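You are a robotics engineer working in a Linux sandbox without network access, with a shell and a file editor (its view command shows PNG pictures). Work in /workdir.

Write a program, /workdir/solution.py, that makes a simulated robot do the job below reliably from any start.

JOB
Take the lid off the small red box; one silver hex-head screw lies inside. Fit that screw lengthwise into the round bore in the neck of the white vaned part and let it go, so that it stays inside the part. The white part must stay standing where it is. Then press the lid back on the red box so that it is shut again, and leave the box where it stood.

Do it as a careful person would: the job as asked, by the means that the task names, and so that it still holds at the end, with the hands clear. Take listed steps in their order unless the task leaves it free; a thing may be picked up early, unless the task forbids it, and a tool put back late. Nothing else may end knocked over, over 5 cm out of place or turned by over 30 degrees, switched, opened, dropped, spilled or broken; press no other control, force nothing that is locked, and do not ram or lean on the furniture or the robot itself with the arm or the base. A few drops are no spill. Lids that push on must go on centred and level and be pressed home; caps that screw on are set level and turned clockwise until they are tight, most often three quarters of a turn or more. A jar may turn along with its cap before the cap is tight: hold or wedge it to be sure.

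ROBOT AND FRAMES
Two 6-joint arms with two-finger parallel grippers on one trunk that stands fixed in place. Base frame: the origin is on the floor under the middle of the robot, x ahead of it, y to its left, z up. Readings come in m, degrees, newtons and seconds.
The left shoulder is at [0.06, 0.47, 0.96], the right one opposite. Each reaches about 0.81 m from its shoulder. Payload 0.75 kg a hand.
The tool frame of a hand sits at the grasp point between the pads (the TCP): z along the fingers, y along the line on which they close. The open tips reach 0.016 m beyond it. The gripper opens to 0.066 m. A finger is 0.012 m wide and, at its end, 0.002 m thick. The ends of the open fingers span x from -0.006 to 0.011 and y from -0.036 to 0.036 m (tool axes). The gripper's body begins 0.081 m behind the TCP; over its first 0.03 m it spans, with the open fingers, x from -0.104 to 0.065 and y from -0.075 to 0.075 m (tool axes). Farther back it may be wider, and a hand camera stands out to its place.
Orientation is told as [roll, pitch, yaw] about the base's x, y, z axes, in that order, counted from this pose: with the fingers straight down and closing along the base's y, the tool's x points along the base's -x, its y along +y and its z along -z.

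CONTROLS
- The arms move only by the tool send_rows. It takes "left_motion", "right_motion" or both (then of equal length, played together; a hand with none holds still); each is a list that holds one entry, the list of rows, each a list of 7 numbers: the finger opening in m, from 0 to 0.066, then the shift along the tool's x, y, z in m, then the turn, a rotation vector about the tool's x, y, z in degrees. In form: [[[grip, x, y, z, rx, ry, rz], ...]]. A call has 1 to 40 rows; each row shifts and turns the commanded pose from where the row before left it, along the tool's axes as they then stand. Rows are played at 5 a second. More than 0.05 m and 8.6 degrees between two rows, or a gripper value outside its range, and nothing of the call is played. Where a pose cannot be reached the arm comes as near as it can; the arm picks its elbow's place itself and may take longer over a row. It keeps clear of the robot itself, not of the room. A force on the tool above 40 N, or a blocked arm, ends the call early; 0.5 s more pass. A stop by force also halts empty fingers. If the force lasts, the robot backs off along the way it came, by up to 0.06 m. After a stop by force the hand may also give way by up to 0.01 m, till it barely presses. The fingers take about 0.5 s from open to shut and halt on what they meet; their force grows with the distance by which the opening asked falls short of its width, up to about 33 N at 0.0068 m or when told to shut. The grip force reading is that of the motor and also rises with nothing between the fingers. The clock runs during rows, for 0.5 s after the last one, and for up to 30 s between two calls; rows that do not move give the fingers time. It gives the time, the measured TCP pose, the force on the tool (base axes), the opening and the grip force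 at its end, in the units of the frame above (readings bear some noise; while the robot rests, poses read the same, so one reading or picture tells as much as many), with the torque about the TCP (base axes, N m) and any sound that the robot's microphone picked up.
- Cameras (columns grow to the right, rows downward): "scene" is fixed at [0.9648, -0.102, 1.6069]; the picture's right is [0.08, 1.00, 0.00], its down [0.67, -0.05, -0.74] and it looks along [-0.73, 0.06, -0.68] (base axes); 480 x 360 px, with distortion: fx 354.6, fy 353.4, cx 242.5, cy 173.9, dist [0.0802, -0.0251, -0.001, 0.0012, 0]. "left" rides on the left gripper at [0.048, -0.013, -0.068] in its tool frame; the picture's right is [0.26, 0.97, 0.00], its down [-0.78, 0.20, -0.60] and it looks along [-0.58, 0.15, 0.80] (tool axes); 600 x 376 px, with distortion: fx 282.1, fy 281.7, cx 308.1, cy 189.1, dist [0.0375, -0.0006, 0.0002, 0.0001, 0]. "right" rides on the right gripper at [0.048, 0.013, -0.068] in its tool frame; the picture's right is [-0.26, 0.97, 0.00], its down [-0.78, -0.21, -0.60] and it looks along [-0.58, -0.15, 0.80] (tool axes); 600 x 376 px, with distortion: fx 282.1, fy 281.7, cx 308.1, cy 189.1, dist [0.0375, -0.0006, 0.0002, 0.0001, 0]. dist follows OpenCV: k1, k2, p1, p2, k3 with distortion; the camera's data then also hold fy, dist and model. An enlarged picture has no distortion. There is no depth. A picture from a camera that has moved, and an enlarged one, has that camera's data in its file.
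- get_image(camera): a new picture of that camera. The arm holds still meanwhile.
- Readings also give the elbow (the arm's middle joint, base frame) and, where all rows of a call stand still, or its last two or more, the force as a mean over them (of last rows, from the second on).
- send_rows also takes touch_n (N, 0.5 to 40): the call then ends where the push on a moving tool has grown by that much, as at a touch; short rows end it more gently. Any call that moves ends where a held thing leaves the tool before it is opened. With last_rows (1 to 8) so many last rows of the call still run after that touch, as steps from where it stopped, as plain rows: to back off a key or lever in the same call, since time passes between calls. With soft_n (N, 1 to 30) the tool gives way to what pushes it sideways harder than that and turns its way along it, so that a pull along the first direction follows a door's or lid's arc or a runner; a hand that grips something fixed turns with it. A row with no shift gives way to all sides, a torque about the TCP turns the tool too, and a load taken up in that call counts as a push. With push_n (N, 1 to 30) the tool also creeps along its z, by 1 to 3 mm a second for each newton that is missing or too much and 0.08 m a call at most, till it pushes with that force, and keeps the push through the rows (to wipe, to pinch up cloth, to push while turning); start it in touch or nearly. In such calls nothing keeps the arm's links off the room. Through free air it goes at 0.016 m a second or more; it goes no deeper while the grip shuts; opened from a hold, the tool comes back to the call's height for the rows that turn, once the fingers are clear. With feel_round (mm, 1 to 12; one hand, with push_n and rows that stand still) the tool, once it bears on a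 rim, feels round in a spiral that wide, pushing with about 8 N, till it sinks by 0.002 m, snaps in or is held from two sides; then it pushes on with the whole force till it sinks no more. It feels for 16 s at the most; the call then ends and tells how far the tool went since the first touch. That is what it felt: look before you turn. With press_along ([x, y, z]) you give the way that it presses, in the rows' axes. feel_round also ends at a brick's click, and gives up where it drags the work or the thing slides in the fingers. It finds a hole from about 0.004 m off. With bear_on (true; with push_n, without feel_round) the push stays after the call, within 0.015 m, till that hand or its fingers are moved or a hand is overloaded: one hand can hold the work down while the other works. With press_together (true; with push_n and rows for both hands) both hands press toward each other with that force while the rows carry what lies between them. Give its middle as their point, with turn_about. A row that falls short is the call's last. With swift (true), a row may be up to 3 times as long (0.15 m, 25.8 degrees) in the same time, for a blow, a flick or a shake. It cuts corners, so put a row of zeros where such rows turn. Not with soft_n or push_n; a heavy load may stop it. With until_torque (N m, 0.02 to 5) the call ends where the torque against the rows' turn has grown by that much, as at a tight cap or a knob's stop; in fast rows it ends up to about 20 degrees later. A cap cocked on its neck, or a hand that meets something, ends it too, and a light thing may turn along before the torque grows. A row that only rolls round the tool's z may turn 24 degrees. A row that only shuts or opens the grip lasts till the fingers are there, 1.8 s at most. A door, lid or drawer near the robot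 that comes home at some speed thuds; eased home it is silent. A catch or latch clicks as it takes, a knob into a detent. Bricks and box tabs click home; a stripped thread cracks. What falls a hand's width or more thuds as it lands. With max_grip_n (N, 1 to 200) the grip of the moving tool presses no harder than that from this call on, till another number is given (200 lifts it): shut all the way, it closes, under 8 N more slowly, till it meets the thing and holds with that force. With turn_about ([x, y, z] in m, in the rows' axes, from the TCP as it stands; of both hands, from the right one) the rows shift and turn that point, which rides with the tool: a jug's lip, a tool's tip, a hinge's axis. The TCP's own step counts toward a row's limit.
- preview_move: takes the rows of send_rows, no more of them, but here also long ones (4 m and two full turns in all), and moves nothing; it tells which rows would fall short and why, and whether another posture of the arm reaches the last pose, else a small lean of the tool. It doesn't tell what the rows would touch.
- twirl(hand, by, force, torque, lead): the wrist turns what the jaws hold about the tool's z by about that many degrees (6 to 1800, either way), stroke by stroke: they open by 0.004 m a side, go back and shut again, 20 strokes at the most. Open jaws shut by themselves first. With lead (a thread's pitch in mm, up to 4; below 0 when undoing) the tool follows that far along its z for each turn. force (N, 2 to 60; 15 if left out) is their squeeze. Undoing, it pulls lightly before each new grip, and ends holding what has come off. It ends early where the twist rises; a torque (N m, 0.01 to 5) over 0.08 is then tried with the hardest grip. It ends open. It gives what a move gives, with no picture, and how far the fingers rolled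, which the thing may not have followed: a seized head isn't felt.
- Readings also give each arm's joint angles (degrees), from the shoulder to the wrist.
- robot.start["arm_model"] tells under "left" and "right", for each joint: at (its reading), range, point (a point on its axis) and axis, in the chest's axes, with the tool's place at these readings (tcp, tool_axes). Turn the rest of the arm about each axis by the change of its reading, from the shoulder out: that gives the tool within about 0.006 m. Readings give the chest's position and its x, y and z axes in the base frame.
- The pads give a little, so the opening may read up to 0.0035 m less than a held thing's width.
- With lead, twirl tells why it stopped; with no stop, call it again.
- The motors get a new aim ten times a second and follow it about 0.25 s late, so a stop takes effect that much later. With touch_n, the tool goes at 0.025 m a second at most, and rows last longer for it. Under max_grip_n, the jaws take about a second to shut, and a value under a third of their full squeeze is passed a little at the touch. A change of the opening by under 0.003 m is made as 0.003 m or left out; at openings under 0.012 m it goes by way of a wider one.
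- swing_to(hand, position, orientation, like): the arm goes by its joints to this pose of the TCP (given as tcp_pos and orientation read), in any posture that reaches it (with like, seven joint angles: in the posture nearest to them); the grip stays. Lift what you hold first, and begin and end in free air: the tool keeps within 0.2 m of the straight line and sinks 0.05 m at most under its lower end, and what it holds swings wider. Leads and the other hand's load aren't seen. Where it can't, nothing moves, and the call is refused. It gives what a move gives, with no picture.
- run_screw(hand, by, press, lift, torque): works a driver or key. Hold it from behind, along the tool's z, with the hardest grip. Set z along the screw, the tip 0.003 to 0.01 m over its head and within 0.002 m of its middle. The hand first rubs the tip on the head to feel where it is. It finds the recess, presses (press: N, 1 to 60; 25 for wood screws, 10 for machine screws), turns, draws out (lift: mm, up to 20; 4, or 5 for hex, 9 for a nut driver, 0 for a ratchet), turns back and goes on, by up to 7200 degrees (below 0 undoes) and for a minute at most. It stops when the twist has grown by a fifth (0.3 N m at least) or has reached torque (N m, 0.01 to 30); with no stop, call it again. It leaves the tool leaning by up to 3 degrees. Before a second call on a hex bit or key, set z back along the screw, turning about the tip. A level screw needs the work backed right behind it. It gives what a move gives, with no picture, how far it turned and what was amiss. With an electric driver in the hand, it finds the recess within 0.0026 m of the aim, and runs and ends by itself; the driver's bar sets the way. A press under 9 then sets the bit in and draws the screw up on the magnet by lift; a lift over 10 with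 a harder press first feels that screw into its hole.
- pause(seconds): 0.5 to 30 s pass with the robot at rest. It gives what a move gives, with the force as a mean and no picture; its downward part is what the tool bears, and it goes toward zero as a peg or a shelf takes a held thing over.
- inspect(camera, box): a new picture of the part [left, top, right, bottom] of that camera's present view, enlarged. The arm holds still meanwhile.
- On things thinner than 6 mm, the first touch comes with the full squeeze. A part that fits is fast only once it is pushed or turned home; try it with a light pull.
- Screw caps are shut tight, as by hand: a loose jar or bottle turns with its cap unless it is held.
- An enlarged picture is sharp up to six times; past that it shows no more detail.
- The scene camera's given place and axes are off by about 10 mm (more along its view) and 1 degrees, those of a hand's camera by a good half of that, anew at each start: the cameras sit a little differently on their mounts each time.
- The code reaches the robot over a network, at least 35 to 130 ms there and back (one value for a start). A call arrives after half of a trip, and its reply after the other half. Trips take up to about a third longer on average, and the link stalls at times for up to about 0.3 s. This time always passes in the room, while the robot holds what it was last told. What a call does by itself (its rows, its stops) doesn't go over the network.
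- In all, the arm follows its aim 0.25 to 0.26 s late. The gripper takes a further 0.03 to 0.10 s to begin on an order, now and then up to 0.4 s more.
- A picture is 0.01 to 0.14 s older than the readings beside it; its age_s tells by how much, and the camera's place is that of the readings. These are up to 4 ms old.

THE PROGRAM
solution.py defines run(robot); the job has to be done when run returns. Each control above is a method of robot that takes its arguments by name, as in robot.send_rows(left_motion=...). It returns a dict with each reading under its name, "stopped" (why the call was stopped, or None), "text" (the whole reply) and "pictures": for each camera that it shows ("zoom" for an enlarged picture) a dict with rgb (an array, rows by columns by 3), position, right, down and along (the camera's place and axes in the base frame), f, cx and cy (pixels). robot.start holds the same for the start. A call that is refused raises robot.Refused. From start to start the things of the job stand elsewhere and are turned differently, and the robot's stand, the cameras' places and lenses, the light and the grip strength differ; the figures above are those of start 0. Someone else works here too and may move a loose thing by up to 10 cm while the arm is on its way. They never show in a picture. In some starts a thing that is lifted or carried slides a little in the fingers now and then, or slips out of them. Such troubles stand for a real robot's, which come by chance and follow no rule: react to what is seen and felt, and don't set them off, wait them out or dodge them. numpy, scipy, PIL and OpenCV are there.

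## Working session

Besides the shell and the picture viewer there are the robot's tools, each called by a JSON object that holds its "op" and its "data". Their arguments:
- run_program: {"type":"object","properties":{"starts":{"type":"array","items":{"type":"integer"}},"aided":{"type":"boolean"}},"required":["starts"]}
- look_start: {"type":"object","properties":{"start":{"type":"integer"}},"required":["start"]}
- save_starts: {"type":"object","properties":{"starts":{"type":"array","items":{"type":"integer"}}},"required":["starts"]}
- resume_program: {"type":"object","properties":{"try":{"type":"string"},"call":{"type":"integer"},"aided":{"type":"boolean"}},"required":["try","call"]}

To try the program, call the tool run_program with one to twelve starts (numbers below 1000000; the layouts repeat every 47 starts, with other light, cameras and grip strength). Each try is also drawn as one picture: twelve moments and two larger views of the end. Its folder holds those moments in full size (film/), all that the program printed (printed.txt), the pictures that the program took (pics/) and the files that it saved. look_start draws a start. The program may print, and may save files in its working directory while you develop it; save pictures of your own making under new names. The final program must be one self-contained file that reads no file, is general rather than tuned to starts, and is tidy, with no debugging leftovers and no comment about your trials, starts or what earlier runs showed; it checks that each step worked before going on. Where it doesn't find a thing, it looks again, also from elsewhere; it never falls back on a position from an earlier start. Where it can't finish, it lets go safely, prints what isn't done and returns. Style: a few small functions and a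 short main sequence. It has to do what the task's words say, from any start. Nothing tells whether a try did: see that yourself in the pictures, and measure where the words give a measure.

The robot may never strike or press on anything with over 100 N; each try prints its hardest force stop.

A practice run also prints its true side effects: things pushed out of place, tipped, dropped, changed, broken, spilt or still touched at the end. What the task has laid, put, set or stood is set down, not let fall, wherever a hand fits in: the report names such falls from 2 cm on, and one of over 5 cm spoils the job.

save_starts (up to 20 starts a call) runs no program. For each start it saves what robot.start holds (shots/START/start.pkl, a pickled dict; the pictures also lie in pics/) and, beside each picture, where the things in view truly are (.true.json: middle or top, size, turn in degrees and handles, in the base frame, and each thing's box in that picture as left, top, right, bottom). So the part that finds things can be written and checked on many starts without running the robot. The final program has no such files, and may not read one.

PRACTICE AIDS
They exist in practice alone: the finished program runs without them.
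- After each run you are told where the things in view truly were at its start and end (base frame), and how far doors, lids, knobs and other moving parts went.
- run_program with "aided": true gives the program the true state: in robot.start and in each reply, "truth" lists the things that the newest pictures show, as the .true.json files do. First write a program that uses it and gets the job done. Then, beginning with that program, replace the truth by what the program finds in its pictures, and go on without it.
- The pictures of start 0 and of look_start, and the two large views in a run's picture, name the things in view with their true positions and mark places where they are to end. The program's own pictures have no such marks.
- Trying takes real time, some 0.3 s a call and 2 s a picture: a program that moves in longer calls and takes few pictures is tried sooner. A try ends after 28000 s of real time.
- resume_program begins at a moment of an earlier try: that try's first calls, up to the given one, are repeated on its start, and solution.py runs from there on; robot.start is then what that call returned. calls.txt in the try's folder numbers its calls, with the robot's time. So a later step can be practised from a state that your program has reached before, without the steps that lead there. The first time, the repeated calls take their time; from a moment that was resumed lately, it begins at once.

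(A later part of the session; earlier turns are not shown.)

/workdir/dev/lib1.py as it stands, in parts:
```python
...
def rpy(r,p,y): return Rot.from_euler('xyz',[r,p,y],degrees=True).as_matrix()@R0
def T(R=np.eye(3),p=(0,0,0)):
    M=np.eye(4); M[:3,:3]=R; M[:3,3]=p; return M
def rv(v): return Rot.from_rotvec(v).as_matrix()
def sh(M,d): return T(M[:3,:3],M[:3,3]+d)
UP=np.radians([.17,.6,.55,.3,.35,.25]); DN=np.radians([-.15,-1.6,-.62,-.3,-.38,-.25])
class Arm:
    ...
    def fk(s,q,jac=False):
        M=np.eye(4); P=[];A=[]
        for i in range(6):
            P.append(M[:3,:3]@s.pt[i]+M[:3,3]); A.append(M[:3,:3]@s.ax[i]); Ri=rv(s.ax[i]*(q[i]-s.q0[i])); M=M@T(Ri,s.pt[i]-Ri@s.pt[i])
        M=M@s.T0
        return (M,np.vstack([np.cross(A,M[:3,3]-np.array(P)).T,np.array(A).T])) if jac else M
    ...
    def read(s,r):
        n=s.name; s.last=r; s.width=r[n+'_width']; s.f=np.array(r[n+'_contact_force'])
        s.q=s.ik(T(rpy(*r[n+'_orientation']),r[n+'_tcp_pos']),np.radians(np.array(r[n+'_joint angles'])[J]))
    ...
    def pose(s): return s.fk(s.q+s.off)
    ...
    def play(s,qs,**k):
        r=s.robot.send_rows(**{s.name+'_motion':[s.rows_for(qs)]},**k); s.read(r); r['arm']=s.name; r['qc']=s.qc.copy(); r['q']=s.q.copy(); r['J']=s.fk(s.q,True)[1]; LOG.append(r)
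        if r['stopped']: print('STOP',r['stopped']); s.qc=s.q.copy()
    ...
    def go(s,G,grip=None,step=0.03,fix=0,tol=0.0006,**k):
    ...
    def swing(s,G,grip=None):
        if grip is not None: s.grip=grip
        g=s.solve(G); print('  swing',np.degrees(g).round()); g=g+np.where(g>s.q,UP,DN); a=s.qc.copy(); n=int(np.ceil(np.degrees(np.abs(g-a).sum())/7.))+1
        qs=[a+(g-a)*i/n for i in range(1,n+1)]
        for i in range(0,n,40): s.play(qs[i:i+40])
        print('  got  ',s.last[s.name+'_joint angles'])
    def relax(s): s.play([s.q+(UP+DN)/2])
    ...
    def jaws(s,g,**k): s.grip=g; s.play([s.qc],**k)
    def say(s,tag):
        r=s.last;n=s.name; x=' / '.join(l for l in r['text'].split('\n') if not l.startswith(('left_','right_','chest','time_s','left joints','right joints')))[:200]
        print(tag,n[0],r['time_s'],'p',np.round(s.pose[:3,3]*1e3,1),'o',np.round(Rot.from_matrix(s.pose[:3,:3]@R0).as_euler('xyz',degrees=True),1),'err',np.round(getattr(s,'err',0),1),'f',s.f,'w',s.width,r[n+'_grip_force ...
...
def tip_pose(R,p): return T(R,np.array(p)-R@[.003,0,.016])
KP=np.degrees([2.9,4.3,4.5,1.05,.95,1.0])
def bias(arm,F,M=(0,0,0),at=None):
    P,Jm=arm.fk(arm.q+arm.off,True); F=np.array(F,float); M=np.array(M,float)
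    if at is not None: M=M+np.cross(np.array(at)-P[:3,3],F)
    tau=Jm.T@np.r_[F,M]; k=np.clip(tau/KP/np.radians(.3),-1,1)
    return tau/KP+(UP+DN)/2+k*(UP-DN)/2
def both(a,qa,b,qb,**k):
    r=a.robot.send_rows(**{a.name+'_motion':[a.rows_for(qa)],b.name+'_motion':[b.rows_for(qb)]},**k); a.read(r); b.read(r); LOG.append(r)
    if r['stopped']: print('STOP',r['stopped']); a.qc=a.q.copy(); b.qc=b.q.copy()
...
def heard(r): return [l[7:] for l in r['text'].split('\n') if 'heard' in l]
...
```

```bash
cd /workdir; cut -c1-200 runs/018_start1/printed.txt | head -60
```

```text
shut r 6.8 p [ 382.9 -110.6  845.7] o [-0.1  0.3  0. ] err [-0.1 -0.3 -0.5 -0.1  0.1  0. ] f [-2.4 -3.8 -0.1] w 0.049 25.4 
(10, 0) ('r', [382.8, -110.7, 845.3], [-0.0, 0.4, 0.0], [9.4, 11.2, 18.4], [-0.64, 0.06, 0.07]) []
      box ([380, -109, 802], -90.0, 0) lid ([380, -109, 835], -90.0, 0) 
(10, 0.3) ('r', [382.7, -110.7, 845.3], [-0.1, 0.4, 0.0], [2.2, 1.7, 15.8], [0.09, -0.22, -0.07]) []
      box ([380, -109, 802], -90.0, 0) lid ([380, -109, 835], -90.0, 0) 
(10, 0.6) ('r', [382.6, -110.8, 845.3], [-0.1, 0.4, 0.1], [-0.9, -2.0, 15.2], [0.24, -0.29, -0.17]) []
      box ([380, -109, 802], -90.0, 0) lid ([380, -109, 835], -90.0, 0) 
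(20, 0) ('r', [382.6, -110.8, 845.1], [-0.1, 0.4, 0.2], [6.1, 7.8, 27.3], [-0.25, -0.07, 0.08]) []
      box ([380, -110, 802], -90.0, 0) lid ([380, -110, 835], -90.0, 0) 
(20, -0.4) ('r', [382.4, -110.9, 845.0], [-0.1, 0.4, 0.1], [8.0, 9.1, 28.2], [-0.4, 0.0, 0.34]) []
      box ([380, -110, 802], -90.0, 0) lid ([380, -110, 835], -90.0, 0) 
(20, -0.7) ('r', [382.3, -111.0, 845.0], [-0.1, 0.4, -0.1], [9.2, 9.8, 28.1], [-0.35, 0.07, 0.44]) []
      box ([379, -110, 802], -90.0, 0) lid ([379, -110, 835], -90.0, 0) 
(20, -1.0) ('r', [382.3, -111.2, 844.7], [0.3, 0.9, -0.7], [6.4, 7.6, 26.6], [-0.4, 0.02, 0.37]) []
      box ([379, -110, 802], -90.0, 0) lid ([379, -110, 835], -90.0, 0) 
(25, 0.7) ('r', [381.6, -111.4, 844.7], [-0.3, 0.3, -0.1], [8.2, 7.0, 30.6], [-0.04, 0.16, -0.32]) []
      box ([379, -110, 802], -90.0, 0) lid ([379, -110, 835], -90.0, 0) 
(25, 1.2) ('r', [381.3, -111.5, 844.5], [-0.5, 0.1, 0.5], [5.9, 5.6, 30.0], [-0.14, -0.03, -0.3]) []
      box ([379, -110, 802], -90.0, 0) lid ([379, -110, 835], -90.0, 0) 
      box ([381, -107, 803], -90.0, 1) lid ([381, -108, 836], -90.0, 1) 
  swing [ 51.  28. 109. -40. -23.  -4.]
  got   [50.5, 28.3, 0.0, 108.9, -40.6, -23.2, -3.6]
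--- N
at ('r', [384.0, -110.6, 845.9], [0.2, 0.0, -0.1], [-2.7, -5.8, -0.9], [0.04, -0.04, 0.03]) ('l', [376.2, -36.8, 819.0], '', [-1.2, 1.0, -1.2], [0.28, 0.01, 0.01]) []
(4, 0, 0) ('r', [386.8, -110.0, 847.9], [0.5, -0.4, -0.5], [-0.7, -10.4, -0.7], [-0.56, 0.49, 0.02]) ('l', [378.5, -36.6, 820.1], '', [-6.9, 17.3, -1.2], [-0.21, 0.0, -0.01]) []
      box ([385, -108, 806], -91.0, 1) lid ([385, -109, 839], -91.0, 1) 
(8, 0, 0) ('r', [389.0, -109.5, 848.3], [0.8, -0.7, -0.4], [-0.5, -14.1, -3.1], [-0.93, 0.39, 0.04]) ('l', [380.0, -36.4, 820.9], '', [-3.7, 17.4, -4.1], [0.4, 0.06, 0.21]) []
      box ([387, -107, 806], -91.0, 1) lid ([387, -108, 839], -91.0, 1) 
(12, 0, 0) ('r', [391.0, -109.0, 848.7], [1.1, -1.0, -0.6], [4.0, -14.9, -3.2], [-1.16, 0.47, 0.08]) ('l', [382.3, -36.2, 822.8], '', [-2.0, 21.1, -4.2], [0.57, 0.04, 0.15]) []
      box ([390, -107, 806], -91.0, 1) lid ([389, -108, 839], -91.0, 1) 
(16, 0, 0) ('r', [392.2, -108.4, 849.2], [1.4, -1.3, -0.6], [0.8, -22.5, -3.5], [-1.07, 0.7, -0.03]) ('l', [384.1, -35.7, 824.3], '', [-3.9, 27.6, -3.5], [0.6, 0.11, 0.29]) []
      box ([391, -107, 806], -91.0, 2) lid ([390, -107, 839], -91.0, 2) 
(20, 0, 0) ('r', [394.5, -108.3, 849.4], [1.8, -1.6, -0.8], [-0.2, -29.1, -2.6], [-1.2, 0.48, 0.13]) ('l', [384.0, -36.0, 824.8], '', [-6.1, 35.3, -5.1], [-0.1, -0.08, -0.04]) []
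      box ([393, -108, 805], -91.0, 3) lid ([392, -107, 838], -91.0, 3) 
STOP stopped in row 2 (right hand): the force on the tool passed its limit at 40 N (the readings are from after the stop); the commanded pose is now the measured one
(24, 0, 0) ('r', [395.8, -108.0, 850.4], [1.9, -1.7, -0.9], [-5.0, -5.1, -2.0], [0.31, -0.31, 0.06]) ('l', [386.6, -35.7, 826.0], '', [3.0, -3.3, 1.0], [0.35, 0.02, 0.02]) []
      box ([394, -108, 806], -90.0, 3) lid ([393, -106, 839], -90.0, 3) 
      box ([387, -109, 804], -90.0, 2) lid ([387, -108, 837], -90.0, 2) 
--- twist
at ('r', [388.7, -109.6, 848.4], [1.0, -0.7, -0.5], [2.2, 1.9, -0.8], [0.01, 0.3, -0.06]) ('l', [382.4, -37.0, 820.8], '', [1.5, -4.1, -3.2], [0.19, 0.07, 0.17]) []
(8, 0, 0) ('r', [391.7, -107.9, 850.3], [1.7, -1.3, -0.6], [-3.5, -15.3, -5.2], [-0.52, 0.1, 0.05]) ('l', [384.9, -36.9, 823.2], '', [-0.4, 11.7, -5.3], [0.46, 0.06, 0.12]) ['pop']
      box ([390, -109, 804], -90.0, 2) lid ([390, -106, 839], -90.0, 1) 
resnap 5 ['snap']
      box ([387, -109, 803], -92.0, 0) lid ([387, -109, 835], -93.0, 0) 
      box ([387, -109, 803], -92.0, 0) lid ([387, -109, 835], -93.0, 0) 
--- V
at ('r', [390.8, -111.6, 846.6], [1.6, -0.8, -3.3], [2.8, 1.6, -1.0], [0.26, -0.13, -0.06]) ('l', [381.9, -38.3, 819.7], '', [3.8, -4.2, -3.2], [0.3, 0.05, 0.11]) []
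(8, 0, 0) ('r', [394.2, -111.2, 847.1], [2.1, -1.4, -3.2], [-3.9, -16.0, -4.5], [-0.76, 0.31, 0.08]) ('l', [384.4, -38.0, 821.3], '', [0.0, 12.8, -5.1], [0.44, 0.03, 0.11]) []
      box ([392, -109, 803], -92.0, 1) lid ([392, -109, 836], -93.0, 1) 
(12, 2, 0) ('r', [397.5, -110.4, 848.3], [2.6, -1.9, -3.3], [5.4, -13.3, -5.5], [-0.96, 0.69, 0.02]) ('l', [386.8, -36.7, 822.5], '', [-1.4, 20.0, -0.7], [0.1, -0.06, -0.03]) []
      box ([396, -108, 804], -92.0, 1) lid ([395, -108, 837], -93.0, 1) 
(12, 4, 0) ('r', [398.4, -109.5, 849.4], [2.9, -2.0, -3.3], [4.2, -12.8, -7.6], [-1.27, 0.34, 0.22]) ('l', [387.1, -35.4, 819.9], '', [-6.5, 27.6, 5.7], [-0.37, -0.11, -0.03]) []
      box ([397, -107, 805], -92.0, 1) lid ([396, -107, 838], -93.0, 2) 
(14, 6, 0) ('r', [399.2, -108.2, 850.6], [3.2, -2.2, -3.3], [3.8, -16.5, -9.2], [-1.23, 0.46, 0.18]) ('l', [386.2, -34.2, 812.8], '', [-5.7, 26.9, 6.9], [-0.15, -0.07, 0.07]) []
      box ([398, -106, 807], -92.0, 2) lid ([397, -106, 839], -93.0, 2) 
STOP stopped in row 2 (right hand): the held thing left the tool; the commanded pose is now the measured one
(16, 8, 0) ('r', [404.5, -86.3, 890.5], [9.3, -5.5, -3.7], [1.8, 1.6, 4.3], [0.34, -0.3, -0.02]) ('l', [370.8, -38.4, 796.5], '', [2.2, -2.2, -3.2], [0.08, -0.03, -0.1]) []
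      box ([408, -98, 838], -71.0, 55) lid ([400, -72, 857], -73.0, 55) 
(18, 10, 0) ('r', [401.3, -82.1, 890.3], [9.7, -5.4, -3.6], [-0.5, -11.9, 9.9], [-1.0, 0.42, 0.3]) ('l', [368.0, -39.7, 796.4], '', [-1.5, 13.5, -6.1], [-0.46, -0.09, -0.17]) []
      box ([405, -93, 838], -71.0, 55) lid ([396, -68, 857], -73.0, 55) 
```

```bash
cd /workdir; python3 -c "
import pickle
L=pickle.load(open('runs/015_start1/log.pkl','rb'))
for r in L[8:24]:
    print(r.get('time_s'),list(r['pictures']) if r.get('pictures') else '',[(t['name'][6:],t['centre']) for t in r.get('truth',[]) if t['name'] in('parts box','parts box lid')])
print(L[13]['text'])
"; cut -c1-190 runs/008_start1/printed.txt | head -22; sed -n 1,30p dev/e6.py
```

```text
17.9  [('box', [0.38, -0.11, 0.802]), ('box lid', [0.38, -0.11, 0.835])]
19.4  [('box', [0.38, -0.108, 0.803]), ('box lid', [0.38, -0.108, 0.836])]
20.8  [('box', [0.382, -0.111, 0.803]), ('box lid', [0.382, -0.111, 0.836])]
None ['left'] [('box', [0.382, -0.111, 0.803]), ('box lid', [0.382, -0.111, 0.836])]
21.8  [('box', [0.382, -0.113, 0.802]), ('box lid', [0.384, -0.109, 0.836])]
None ['left'] [('box', [0.382, -0.113, 0.802]), ('box lid', [0.384, -0.109, 0.836])]
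23.0  [('box', [0.382, -0.113, 0.802]), ('box lid', [0.382, -0.109, 0.836])]
None ['left'] [('box', [0.382, -0.113, 0.802]), ('box lid', [0.382, -0.109, 0.836])]
24.4  [('box', [0.382, -0.113, 0.802]), ('box lid', [0.381, -0.107, 0.866])]
25.4  [('box', [0.382, -0.113, 0.802]), ('box lid', [0.381, -0.107, 0.867])]
None ['left'] [('box', [0.382, -0.113, 0.802]), ('box lid', [0.381, -0.107, 0.867])]
32.2  [('box', [0.382, -0.113, 0.802]), ('box lid', [0.381, -0.106, 0.87])]
33.1  [('box', [0.382, -0.113, 0.802]), ('box lid', [0.381, -0.158, 0.896])]
None ['right'] [('box', [0.382, -0.113, 0.802]), ('box lid', [0.38, -0.159, 0.896])]
34.4  [('box', [0.382, -0.113, 0.802]), ('box lid', [0.36, -0.238, 0.927])]
None ['right'] [('box', [0.382, -0.113, 0.802]), ('box lid', [0.359, -0.239, 0.927])]
taken
above r 9.8 p [ 0.3792 -0.1123  0.8856] err [-0.8 -0.8 -0.2  0.   0.2 -0.2] f [11.5 10.5 -5.1] w 0.0401 0.0 
down r 13.5 p [ 0.3809 -0.1108  0.846 ] err [ 0.9  0.7  0.3  0.2 -0.   0.1] f [-0.6  0.2 -8.3] w 0.0401 0.2 
shut r 14.4 p [ 0.3822 -0.1106  0.8463] err 0 f [2.7 1.3 0.2] w 0.0088 26.1 
pre l 21.3 p [ 0.3205 -0.0296  0.8076] err [ 2.2  1.1 -0.   0.  -0.1  0.2] f [  6.8 -13.1 -11.8] w 0.066 0.1 
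at l 25.3 p [ 0.3521 -0.0649  0.8058] err [-1.4  1.1 -1.8  0.2  0.1 -0. ] f [  4.2 -11.   -9.3] w 0.066 0.1 
   TRUE ('box', [0.384, -0.11, 0.805], -90.0, 1) ('box lid', [0.384, -0.11, 0.838], -90.0, 1)
STOP stopped in row 1 (left hand): the held thing left the tool; the commanded pose is now the measured one
close l 27.2 p [ 0.345  -0.0648  0.8021] err 0 f [ 0.7 -0.7  1.3] w 0.0 20.3 stopped in row 1 (left hand): the held thing left the tool; the commanded pose is now the measured one
   TRUE ('box', [0.393, -0.122, 0.816], -91.0, 13) ('box lid', [0.392, -0.115, 0.848], -91.0, 13)
lift r 28.2 p [ 0.3912 -0.1163  0.8562] err 0 f [-2.  -0.8 -6.2] w 0.0088 25.9 
      l 28.2 p [ 0.3434 -0.0658  0.8022] err 0 f [ 0.4 -1.7  0.6] w 0.0 20.9 
   TRUE ('box', [0.392, -0.124, 0.816], -91.0, 13) ('box lid', [0.391, -0.117, 0.848], -91.0, 13)
lift r 29.2 p [ 0.3909 -0.1176  0.8567] err 0 f [  0.4   1.2 -10. ] w 0.0088 25.8 
      l 29.2 p [ 0.3428 -0.0662  0.8023] err 0 f [-0.4 -1.  -0.1] w 0.0 20.4 
   TRUE ('box', [0.391, -0.126, 0.816], -91.0, 13) ('box lid', [0.39, -0.118, 0.848], -91.0, 13)
lift r 30.3 p [ 0.3907 -0.1184  0.8616] err 0 f [  1.7   0.9 -11.9] w 0.0088 26.3 
      l 30.3 p [ 0.3426 -0.0663  0.8023] err 0 f [-0.7 -1.5  0.8] w 0.0 20.7 
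   TRUE ('box', [0.391, -0.127, 0.821], -91.0, 14) ('box lid', [0.39, -0.119, 0.853], -91.0, 14)
lift r 31.3 p [ 0.3912 -0.1175  0.8686] err 0 f [  0.2  -0.4 -10.3] w 0.0088 25.9 
      l 31.3 p [ 0.3432 -0.066   0.8024] err 0 f [0.  0.4 0.7] w 0.0 20.4 
   TRUE ('box', [0.391, -0.126, 0.828], -91.0, 14) ('box lid', [0.39, -0.118, 0.86], -91.0, 14)
lift r 32.3 p [ 0.391  -0.1177  0.8753] err 0 f [  0.1   0.1 -11. ] w 0.0088 26.2 
def run(robot):
    a=Arm(robot,'right',[.68,.68,-.32,-2.25,0,0]); b=Arm(robot,'left',[1.16,-.15,.66,-2.29,-1.24,-.37])
    c=np.array([.38,-.11,.78]); Ra=rpy(0,0,0)
    Rb=rpy(0,-60,-60); H=tip_pose(Rb,c+[0,.055,.030])
    b.go(sh(H,[-.03,.05,.15]),grip=0); b.go(sh(H,[0,.02,0]),fix=2); b.relax(); b.say('pre')
    G=tip_pose(Ra,c+[0,0,.050])
    a.go(sh(G,[0,0,.04]),grip=.066,fix=1); a.say('above')
    a.go(G,step=.01,fix=2); a.say('down'); a.relax(); a.jaws(0); a.say('shut'); a.pic()
    b.go(H,step=.01,fix=1); b.say('at'); where(robot,'left')
    for i in range(3):
        b.nudge([0,-.005,-.002]); b.say('push'); a.nudge([0,.004,0]); a.say('   '); where(robot,'left')
    for i in range(6):
        a.nudge([0,0,.006],2); a.say('lift'); b.nudge([0,0,-.002]); b.say('     '); where(robot,'left')
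    where(robot); a.pic(); dump()
```

```bash
cd /workdir; cat >> dev/lib1.py <<'E'
FR=KP*(UP-DN)/2
def cur(a):
    d={x['name']:x for x in a.last['truth']}
    return d['parts box'],d['parts box lid']
def cs(a): return ' '.join(str((np.round(np.array(x['centre'])*1e3).astype(int).tolist(),int(x['yaw']),x['tilt'])) for x in cur(a))
def pj(arm,C):
    P,Jm=arm.fk(arm.q+arm.off,True); return Jm[:3]+np.cross(Jm[3:].T,C-P[:3,3]).T
def tipof(b): return (b.pose@[.003,0,.016,1])[:3]
def fest(a,b):
    C=tipof(b); A=np.vstack([-pj(a,C).T/FR[:,None],pj(b,C).T/FR[:,None]])
    y=np.concatenate([KP*(x.qc-x.q-(UP+DN)/2)/FR for x in (a,b)])
    F=np.linalg.lstsq(A,y,rcond=None)[0]; return F,y-A@F
def reset(robot,a,c,Ra,popped):
    a.relax()
    if popped:
        a.go(sh(a.pose,[0,0,.008]),step=.01); bx,ld=cur(a)
        e=np.array(bx['centre'])-ld['centre']+[0,0,.033]; dy=np.radians(bx['yaw']-ld['yaw'])
        P=a.pose; a.go(T(rv([0,0,dy])@P[:3,:3],P[:3,3]+e+[0,0,.002]),fix=2); q=a.q.copy()
        for F in (4,8,12,16,22):
            a.play([q+bias(a,[0,0,-F])]*2)
            if heard(a.last): break
        print('resnap',F,heard(a.last),cs(a)); a.relax()
    bx,ld=cur(a); P=a.pose
    a.go(T(rv([0,0,np.radians(-90-ld['yaw'])])@P[:3,:3],P[:3,3]+np.r_[(c-ld['centre'])[:2],.835-ld['centre'][2]]),fix=1)
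    a.jaws(.066); bx,ld=cur(a)
    a.go(tip_pose(rv([0,0,np.radians(90+ld['yaw'])])@Ra,np.array(ld['centre'])+[0,0,-.005]),fix=2); a.relax(); a.jaws(0); print('reset',a.width,cs(a))
E
cat > dev/e15.py <<'E'
def run(robot):
    a=Arm(robot,'right',[.68,.68,-.32,-2.25,0,0]); b=Arm(robot,'left',[1.16,-.15,.66,-2.29,-1.24,-.37])
    c=np.array([.38,-.11,.78]); Ra=rpy(0,0,0)
    G=tip_pose(Ra,c+[0,0,.050])
    a.go(sh(G,[0,0,.04]),grip=.066,fix=1)
    a.go(G,step=.01,fix=2); a.relax(); a.jaws(0); a.say('shut')
    Rb=rpy(0,-62,-70)@rv([0,0,np.radians(35)]); first=True
    for name,h,steps in (('down',.031,[(5,0),(10,0),(14,0),(14,2),(14,4),(14,6),(14,8),(15,10)]),('up',.025,[(5,0),(10,0),(14,0),(14,-2),(14,-4),(14,-6),(14,-8)]),('down',.031,[(5,0),(10,0),(10,2),(10,4),(10,6),(10,8)]),('down',.031,[(6,2),(12,4),(16,6),(18,8),(20,10)])):
        bx,ld=cur(a); C=np.array(bx['centre'])+[0,.055,h-.0225]; H=tip_pose(Rb,C+[0,.004,0])
        if first: b.swing(sh(H,[-.01,.03,.06]),grip=0); first=False
        b.go(sh(H,[0,.012,0]),fix=1); b.go(H,step=.005); a.relax(); b.relax(); a.read(b.last); print('---',name,cs(a))
        qa,qb=a.q.copy(),b.q.copy(); F=np.zeros(3); stop=False
        for N,V in steps:
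            for k in range(2):
                d=np.array([0,-N,-V])-F; C=tipof(b)
                both(a,[a.qc-pj(a,C).T@d/KP],b,[b.qc+pj(b,C).T@d/KP]); F,res=fest(a,b)
                print((N,V),F.round(1),np.abs(res).max().round(1),'tip',((tipof(b)-cur(a)[0]['centre'])*1e3).round(1),a.f,b.f,cs(a),heard(a.last))
                stop='pop' in a.last['text'] or a.last['stopped'] or cur(a)[0]['tilt']>6 or tipof(b)[2]<cur(a)[0]['centre'][2]-.006
                if stop: break
            if stop: break
        p='pop' in a.last['text']
        both(a,[a.q.copy()],b,[b.q.copy()]); b.go(sh(H,[0,.02,0]))
        reset(robot,a,c,Ra,p)
E
cat dev/lib1.py dev/e15.py > solution.py
```

```text
(no output)
```

{"op": "run_program", "data": {"starts": [1], "aided": true}}

```text
start 1: the program crashed; ended at 53 s after 51 calls; force stops 0; side effects: red box is still touched; red box/cap is still touched; picture: runs/019_start1/film.png
truly, at the start (base frame, m): parts box middle [0.38, -0.11, 0.802], turned -90.0 degrees; calibration master middle [0.433, 0.131, 0.86], turned 160.0 degrees; parts box lid middle [0.38, -0.11, 0.835], turned -90.0 degrees; wing nut middle [0.32, 0.24, 0.79], turned -90.0 degrees; swirler casting middle [0.56, -0.135, 0.86], turned 170.0 degrees; swirler casting middle [0.57, 0.005, 0.86], turned -170.0 degrees
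truly, at the end (base frame, m): parts box middle [0.387, -0.11, 0.803], turned -90.0 degrees; calibration master middle [0.433, 0.131, 0.86], turned 160.0 degrees; parts box lid middle [0.387, -0.11, 0.836], turned -90.0 degrees; swirler casting middle [0.56, -0.135, 0.86], turned 170.0 degrees; swirler casting middle [0.57, 0.005, 0.86], turned -170.0 degrees; wing nut middle [0.32, 0.24, 0.79], turned -90.0 degrees; blue component rack middle [0.735, -0.185, 0.83], turned -90.0 degrees; swirler casting middle [0.735, -0.308, 0.864], turned 180.0 degrees
, 803], -90, 0) ([384, -106, 836], -90, 0) []
(10, 0) [ -0.  -10.1  -0.1] 2.1 tip [ 0.8 60.   3.8] [  2.1 -10.    3.6] [-1.9 15.7  1.3] ([385, -106, 803], -90, 0) ([385, -106, 836], -90, 0) []
(14, 0) [  0.1 -13.8  -0.3] 2.7 tip [-0.5 59.9  4.1] [ -1.2 -17.5   0.3] [-3.6 19.7  0.2] ([386, -106, 803], -90, 0) ([385, -106, 835], -90, 0) []
(14, 0) [  0.2 -14.1   0.1] 2.8 tip [-0.6 59.8  4.2] [ -1.3 -20.5   2. ] [-6.7 25.7 -0.5] ([386, -106, 803], -90, 0) ([386, -106, 835], -90, 0) []
(14, -2) [  0.  -14.4   1. ] 3.4 tip [-0.2 59.5  5.6] [ -4.1 -22.1   2.9] [-4.5 24.5  0.6] ([387, -106, 803], -90, 0) ([387, -106, 835], -90, 0) []
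(14, -2) [ -0.1 -14.1   1.3] 3.6 tip [ 0.3 59.2  6.2] [  4.7 -11.7   5.6] [-4.7 24.1 -3.2] ([387, -106, 803], -90, 0) ([387, -106, 835], -90, 0) []
(14, -4) [ -0.1 -14.1   2.4] 4.0 tip [ 1.2 59.9  8.6] [  4.5 -12.5   8.2] [-3.5 23.  -3.6] ([387, -107, 802], -90, 0) ([387, -107, 835], -90, 0) []
(14, -4) [ -0.2 -14.4   1.3] 4.0 tip [ 1.9 59.9 11.4] [ -4.9 -22.7   6.4] [-4.4 24.  -4.3] ([387, -108, 802], -90, 0) ([387, -108, 835], -90, 0) []
(14, -6) [ -0.4 -14.4   2.7] 4.5 tip [ 4.4 59.9 15.1] [ 8.  -8.9 15.8] [-4.6 27.1 -8.1] ([387, -109, 802], -90, 0) ([387, -108, 835], -90, 0) []
(14, -6) [  0.  -14.3   6. ] 4.3 tip [ 4.6 59.4 15.7] [  5.5 -11.5  16.5] [ -1.1  20.  -12.5] ([387, -109, 802], -90, 0) ([387, -109, 835], -90, 0) []
(14, -8) [  0.2 -14.1   7.3] 3.8 tip [ 3.9 59.6 15.5] [  2.6 -15.5  16.3] [ -2.   20.5 -13.9] ([387, -110, 803], -90, 0) ([387, -110, 836], -90, 0) []
(14, -8) [  0.  -14.1   7.9] 3.6 tip [ 3.8 59.3 15.8] [  3.9 -13.1  18.3] [ -1.6  21.2 -16.9] ([387, -110, 803], -90, 0) ([387, -110, 836], -90, 0) []
Traceback (most recent call last):
  File "solution.py", line 156, in run
    both(a,[a.q.copy()],b,[b.q.copy()]); b.go(sh(H,[0,.02,0]))
    ~~~~^^^^^^^^^^^^^^^^^^^^^^^^^^^^^^^
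  File "solution.py", line 99, in both
    r=a.robot.send_rows(**{a.name+'_motion':[a.rows_for(qa)],b.name+'_motion':[b.rows_for(qb)]},**k); a.read(r); b.read(r); LOG.append(r)
Refused: row 1 steps farther than a row can; nothing moved
```

```bash
cd /workdir; cut -c1-200 runs/019_start1/printed.txt | head -36
```

```text
shut r 6.8 p [ 382.9 -110.6  845.7] o [-0.1  0.3  0. ] err [-0.1 -0.3 -0.5 -0.1  0.1  0. ] f [-2.4 -3.8 -0.1] w 0.049 25.4 
  swing [ 51.  28. 109. -39. -23.  -4.]
  got   [51.1, 28.1, 0.0, 108.7, -39.9, -22.2, -3.5]
--- down ([381, -109, 803], -90, 0) ([381, -109, 836], -90, 0)
(5, 0) [ 0.1 -5.   0.2] 1.3 tip [ 0.3 59.8  9.9] [ 0.9 -5.1  2.3] [-0.3  5.1 -1.2] ([381, -109, 802], -90, 0) ([381, -108, 836], -90, 0) ['pop']
resnap 12 ['snap'] ([380, -110, 802], -90, 0) ([380, -110, 835], -90, 0)
reset 0.049 ([382, -107, 803], -90, 0) ([382, -107, 835], -90, 0)
--- up ([382, -107, 803], -90, 0) ([382, -107, 835], -90, 0)
(5, 0) [-0.  -5.2  0.3] 1.0 tip [ 1.5 60.4  2.6] [ -5.5 -12.9   0.6] [ 0.2  3.1 -2.6] ([382, -107, 803], -90, 0) ([382, -107, 836], -90, 0) []
(5, 0) [-0.1 -5.1 -0.4] 1.3 tip [ 1.7 60.3  3.1] [ -4.2 -11.2  -0.5] [ 0.   5.9 -0.5] ([382, -107, 803], -90, 0) ([382, -107, 836], -90, 0) []
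(10, 0) [  0.2 -10.3   0.2] 2.0 tip [ 1.5 60.   3.6] [  2.3 -10.4   1.7] [-4.9 17.7 -0.4] ([384, -106, 803], -90, 0) ([384, -106, 836], -90, 0) []
(10, 0) [ -0.  -10.1  -0.1] 2.1 tip [ 0.8 60.   3.8] [  2.1 -10.    3.6] [-1.9 15.7  1.3] ([385, -106, 803], -90, 0) ([385, -106, 836], -90, 0) []
(14, 0) [  0.1 -13.8  -0.3] 2.7 tip [-0.5 59.9  4.1] [ -1.2 -17.5   0.3] [-3.6 19.7  0.2] ([386, -106, 803], -90, 0) ([385, -106, 835], -90, 0) []
(14, 0) [  0.2 -14.1   0.1] 2.8 tip [-0.6 59.8  4.2] [ -1.3 -20.5   2. ] [-6.7 25.7 -0.5] ([386, -106, 803], -90, 0) ([386, -106, 835], -90, 0) []
(14, -2) [  0.  -14.4   1. ] 3.4 tip [-0.2 59.5  5.6] [ -4.1 -22.1   2.9] [-4.5 24.5  0.6] ([387, -106, 803], -90, 0) ([387, -106, 835], -90, 0) []
(14, -2) [ -0.1 -14.1   1.3] 3.6 tip [ 0.3 59.2  6.2] [  4.7 -11.7   5.6] [-4.7 24.1 -3.2] ([387, -106, 803], -90, 0) ([387, -106, 835], -90, 0) []
(14, -4) [ -0.1 -14.1   2.4] 4.0 tip [ 1.2 59.9  8.6] [  4.5 -12.5   8.2] [-3.5 23.  -3.6] ([387, -107, 802], -90, 0) ([387, -107, 835], -90, 0) []
(14, -4) [ -0.2 -14.4   1.3] 4.0 tip [ 1.9 59.9 11.4] [ -4.9 -22.7   6.4] [-4.4 24.  -4.3] ([387, -108, 802], -90, 0) ([387, -108, 835], -90, 0) []
(14, -6) [ -0.4 -14.4   2.7] 4.5 tip [ 4.4 59.9 15.1] [ 8.  -8.9 15.8] [-4.6 27.1 -8.1] ([387, -109, 802], -90, 0) ([387, -108, 835], -90, 0) []
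(14, -6) [  0.  -14.3   6. ] 4.3 tip [ 4.6 59.4 15.7] [  5.5 -11.5  16.5] [ -1.1  20.  -12.5] ([387, -109, 802], -90, 0) ([387, -109, 835], -90, 0) []
(14, -8) [  0.2 -14.1   7.3] 3.8 tip [ 3.9 59.6 15.5] [  2.6 -15.5  16.3] [ -2.   20.5 -13.9] ([387, -110, 803], -90, 0) ([387, -110, 836], -90, 0) []
(14, -8) [  0.  -14.1   7.9] 3.6 tip [ 3.8 59.3 15.8] [  3.9 -13.1  18.3] [ -1.6  21.2 -16.9] ([387, -110, 803], -90, 0) ([387, -110, 836], -90, 0) []
Traceback (most recent call last):
  File "solution.py", line 156, in run
    both(a,[a.q.copy()],b,[b.q.copy()]); b.go(sh(H,[0,.02,0]))
    ~~~~^^^^^^^^^^^^^^^^^^^^^^^^^^^^^^^
  File "solution.py", line 99, in both
    r=a.robot.send_rows(**{a.name+'_motion':[a.rows_for(qa)],b.name+'_motion':[b.rows_for(qb)]},**k); a.read(r); b.read(r); LOG.append(r)
```

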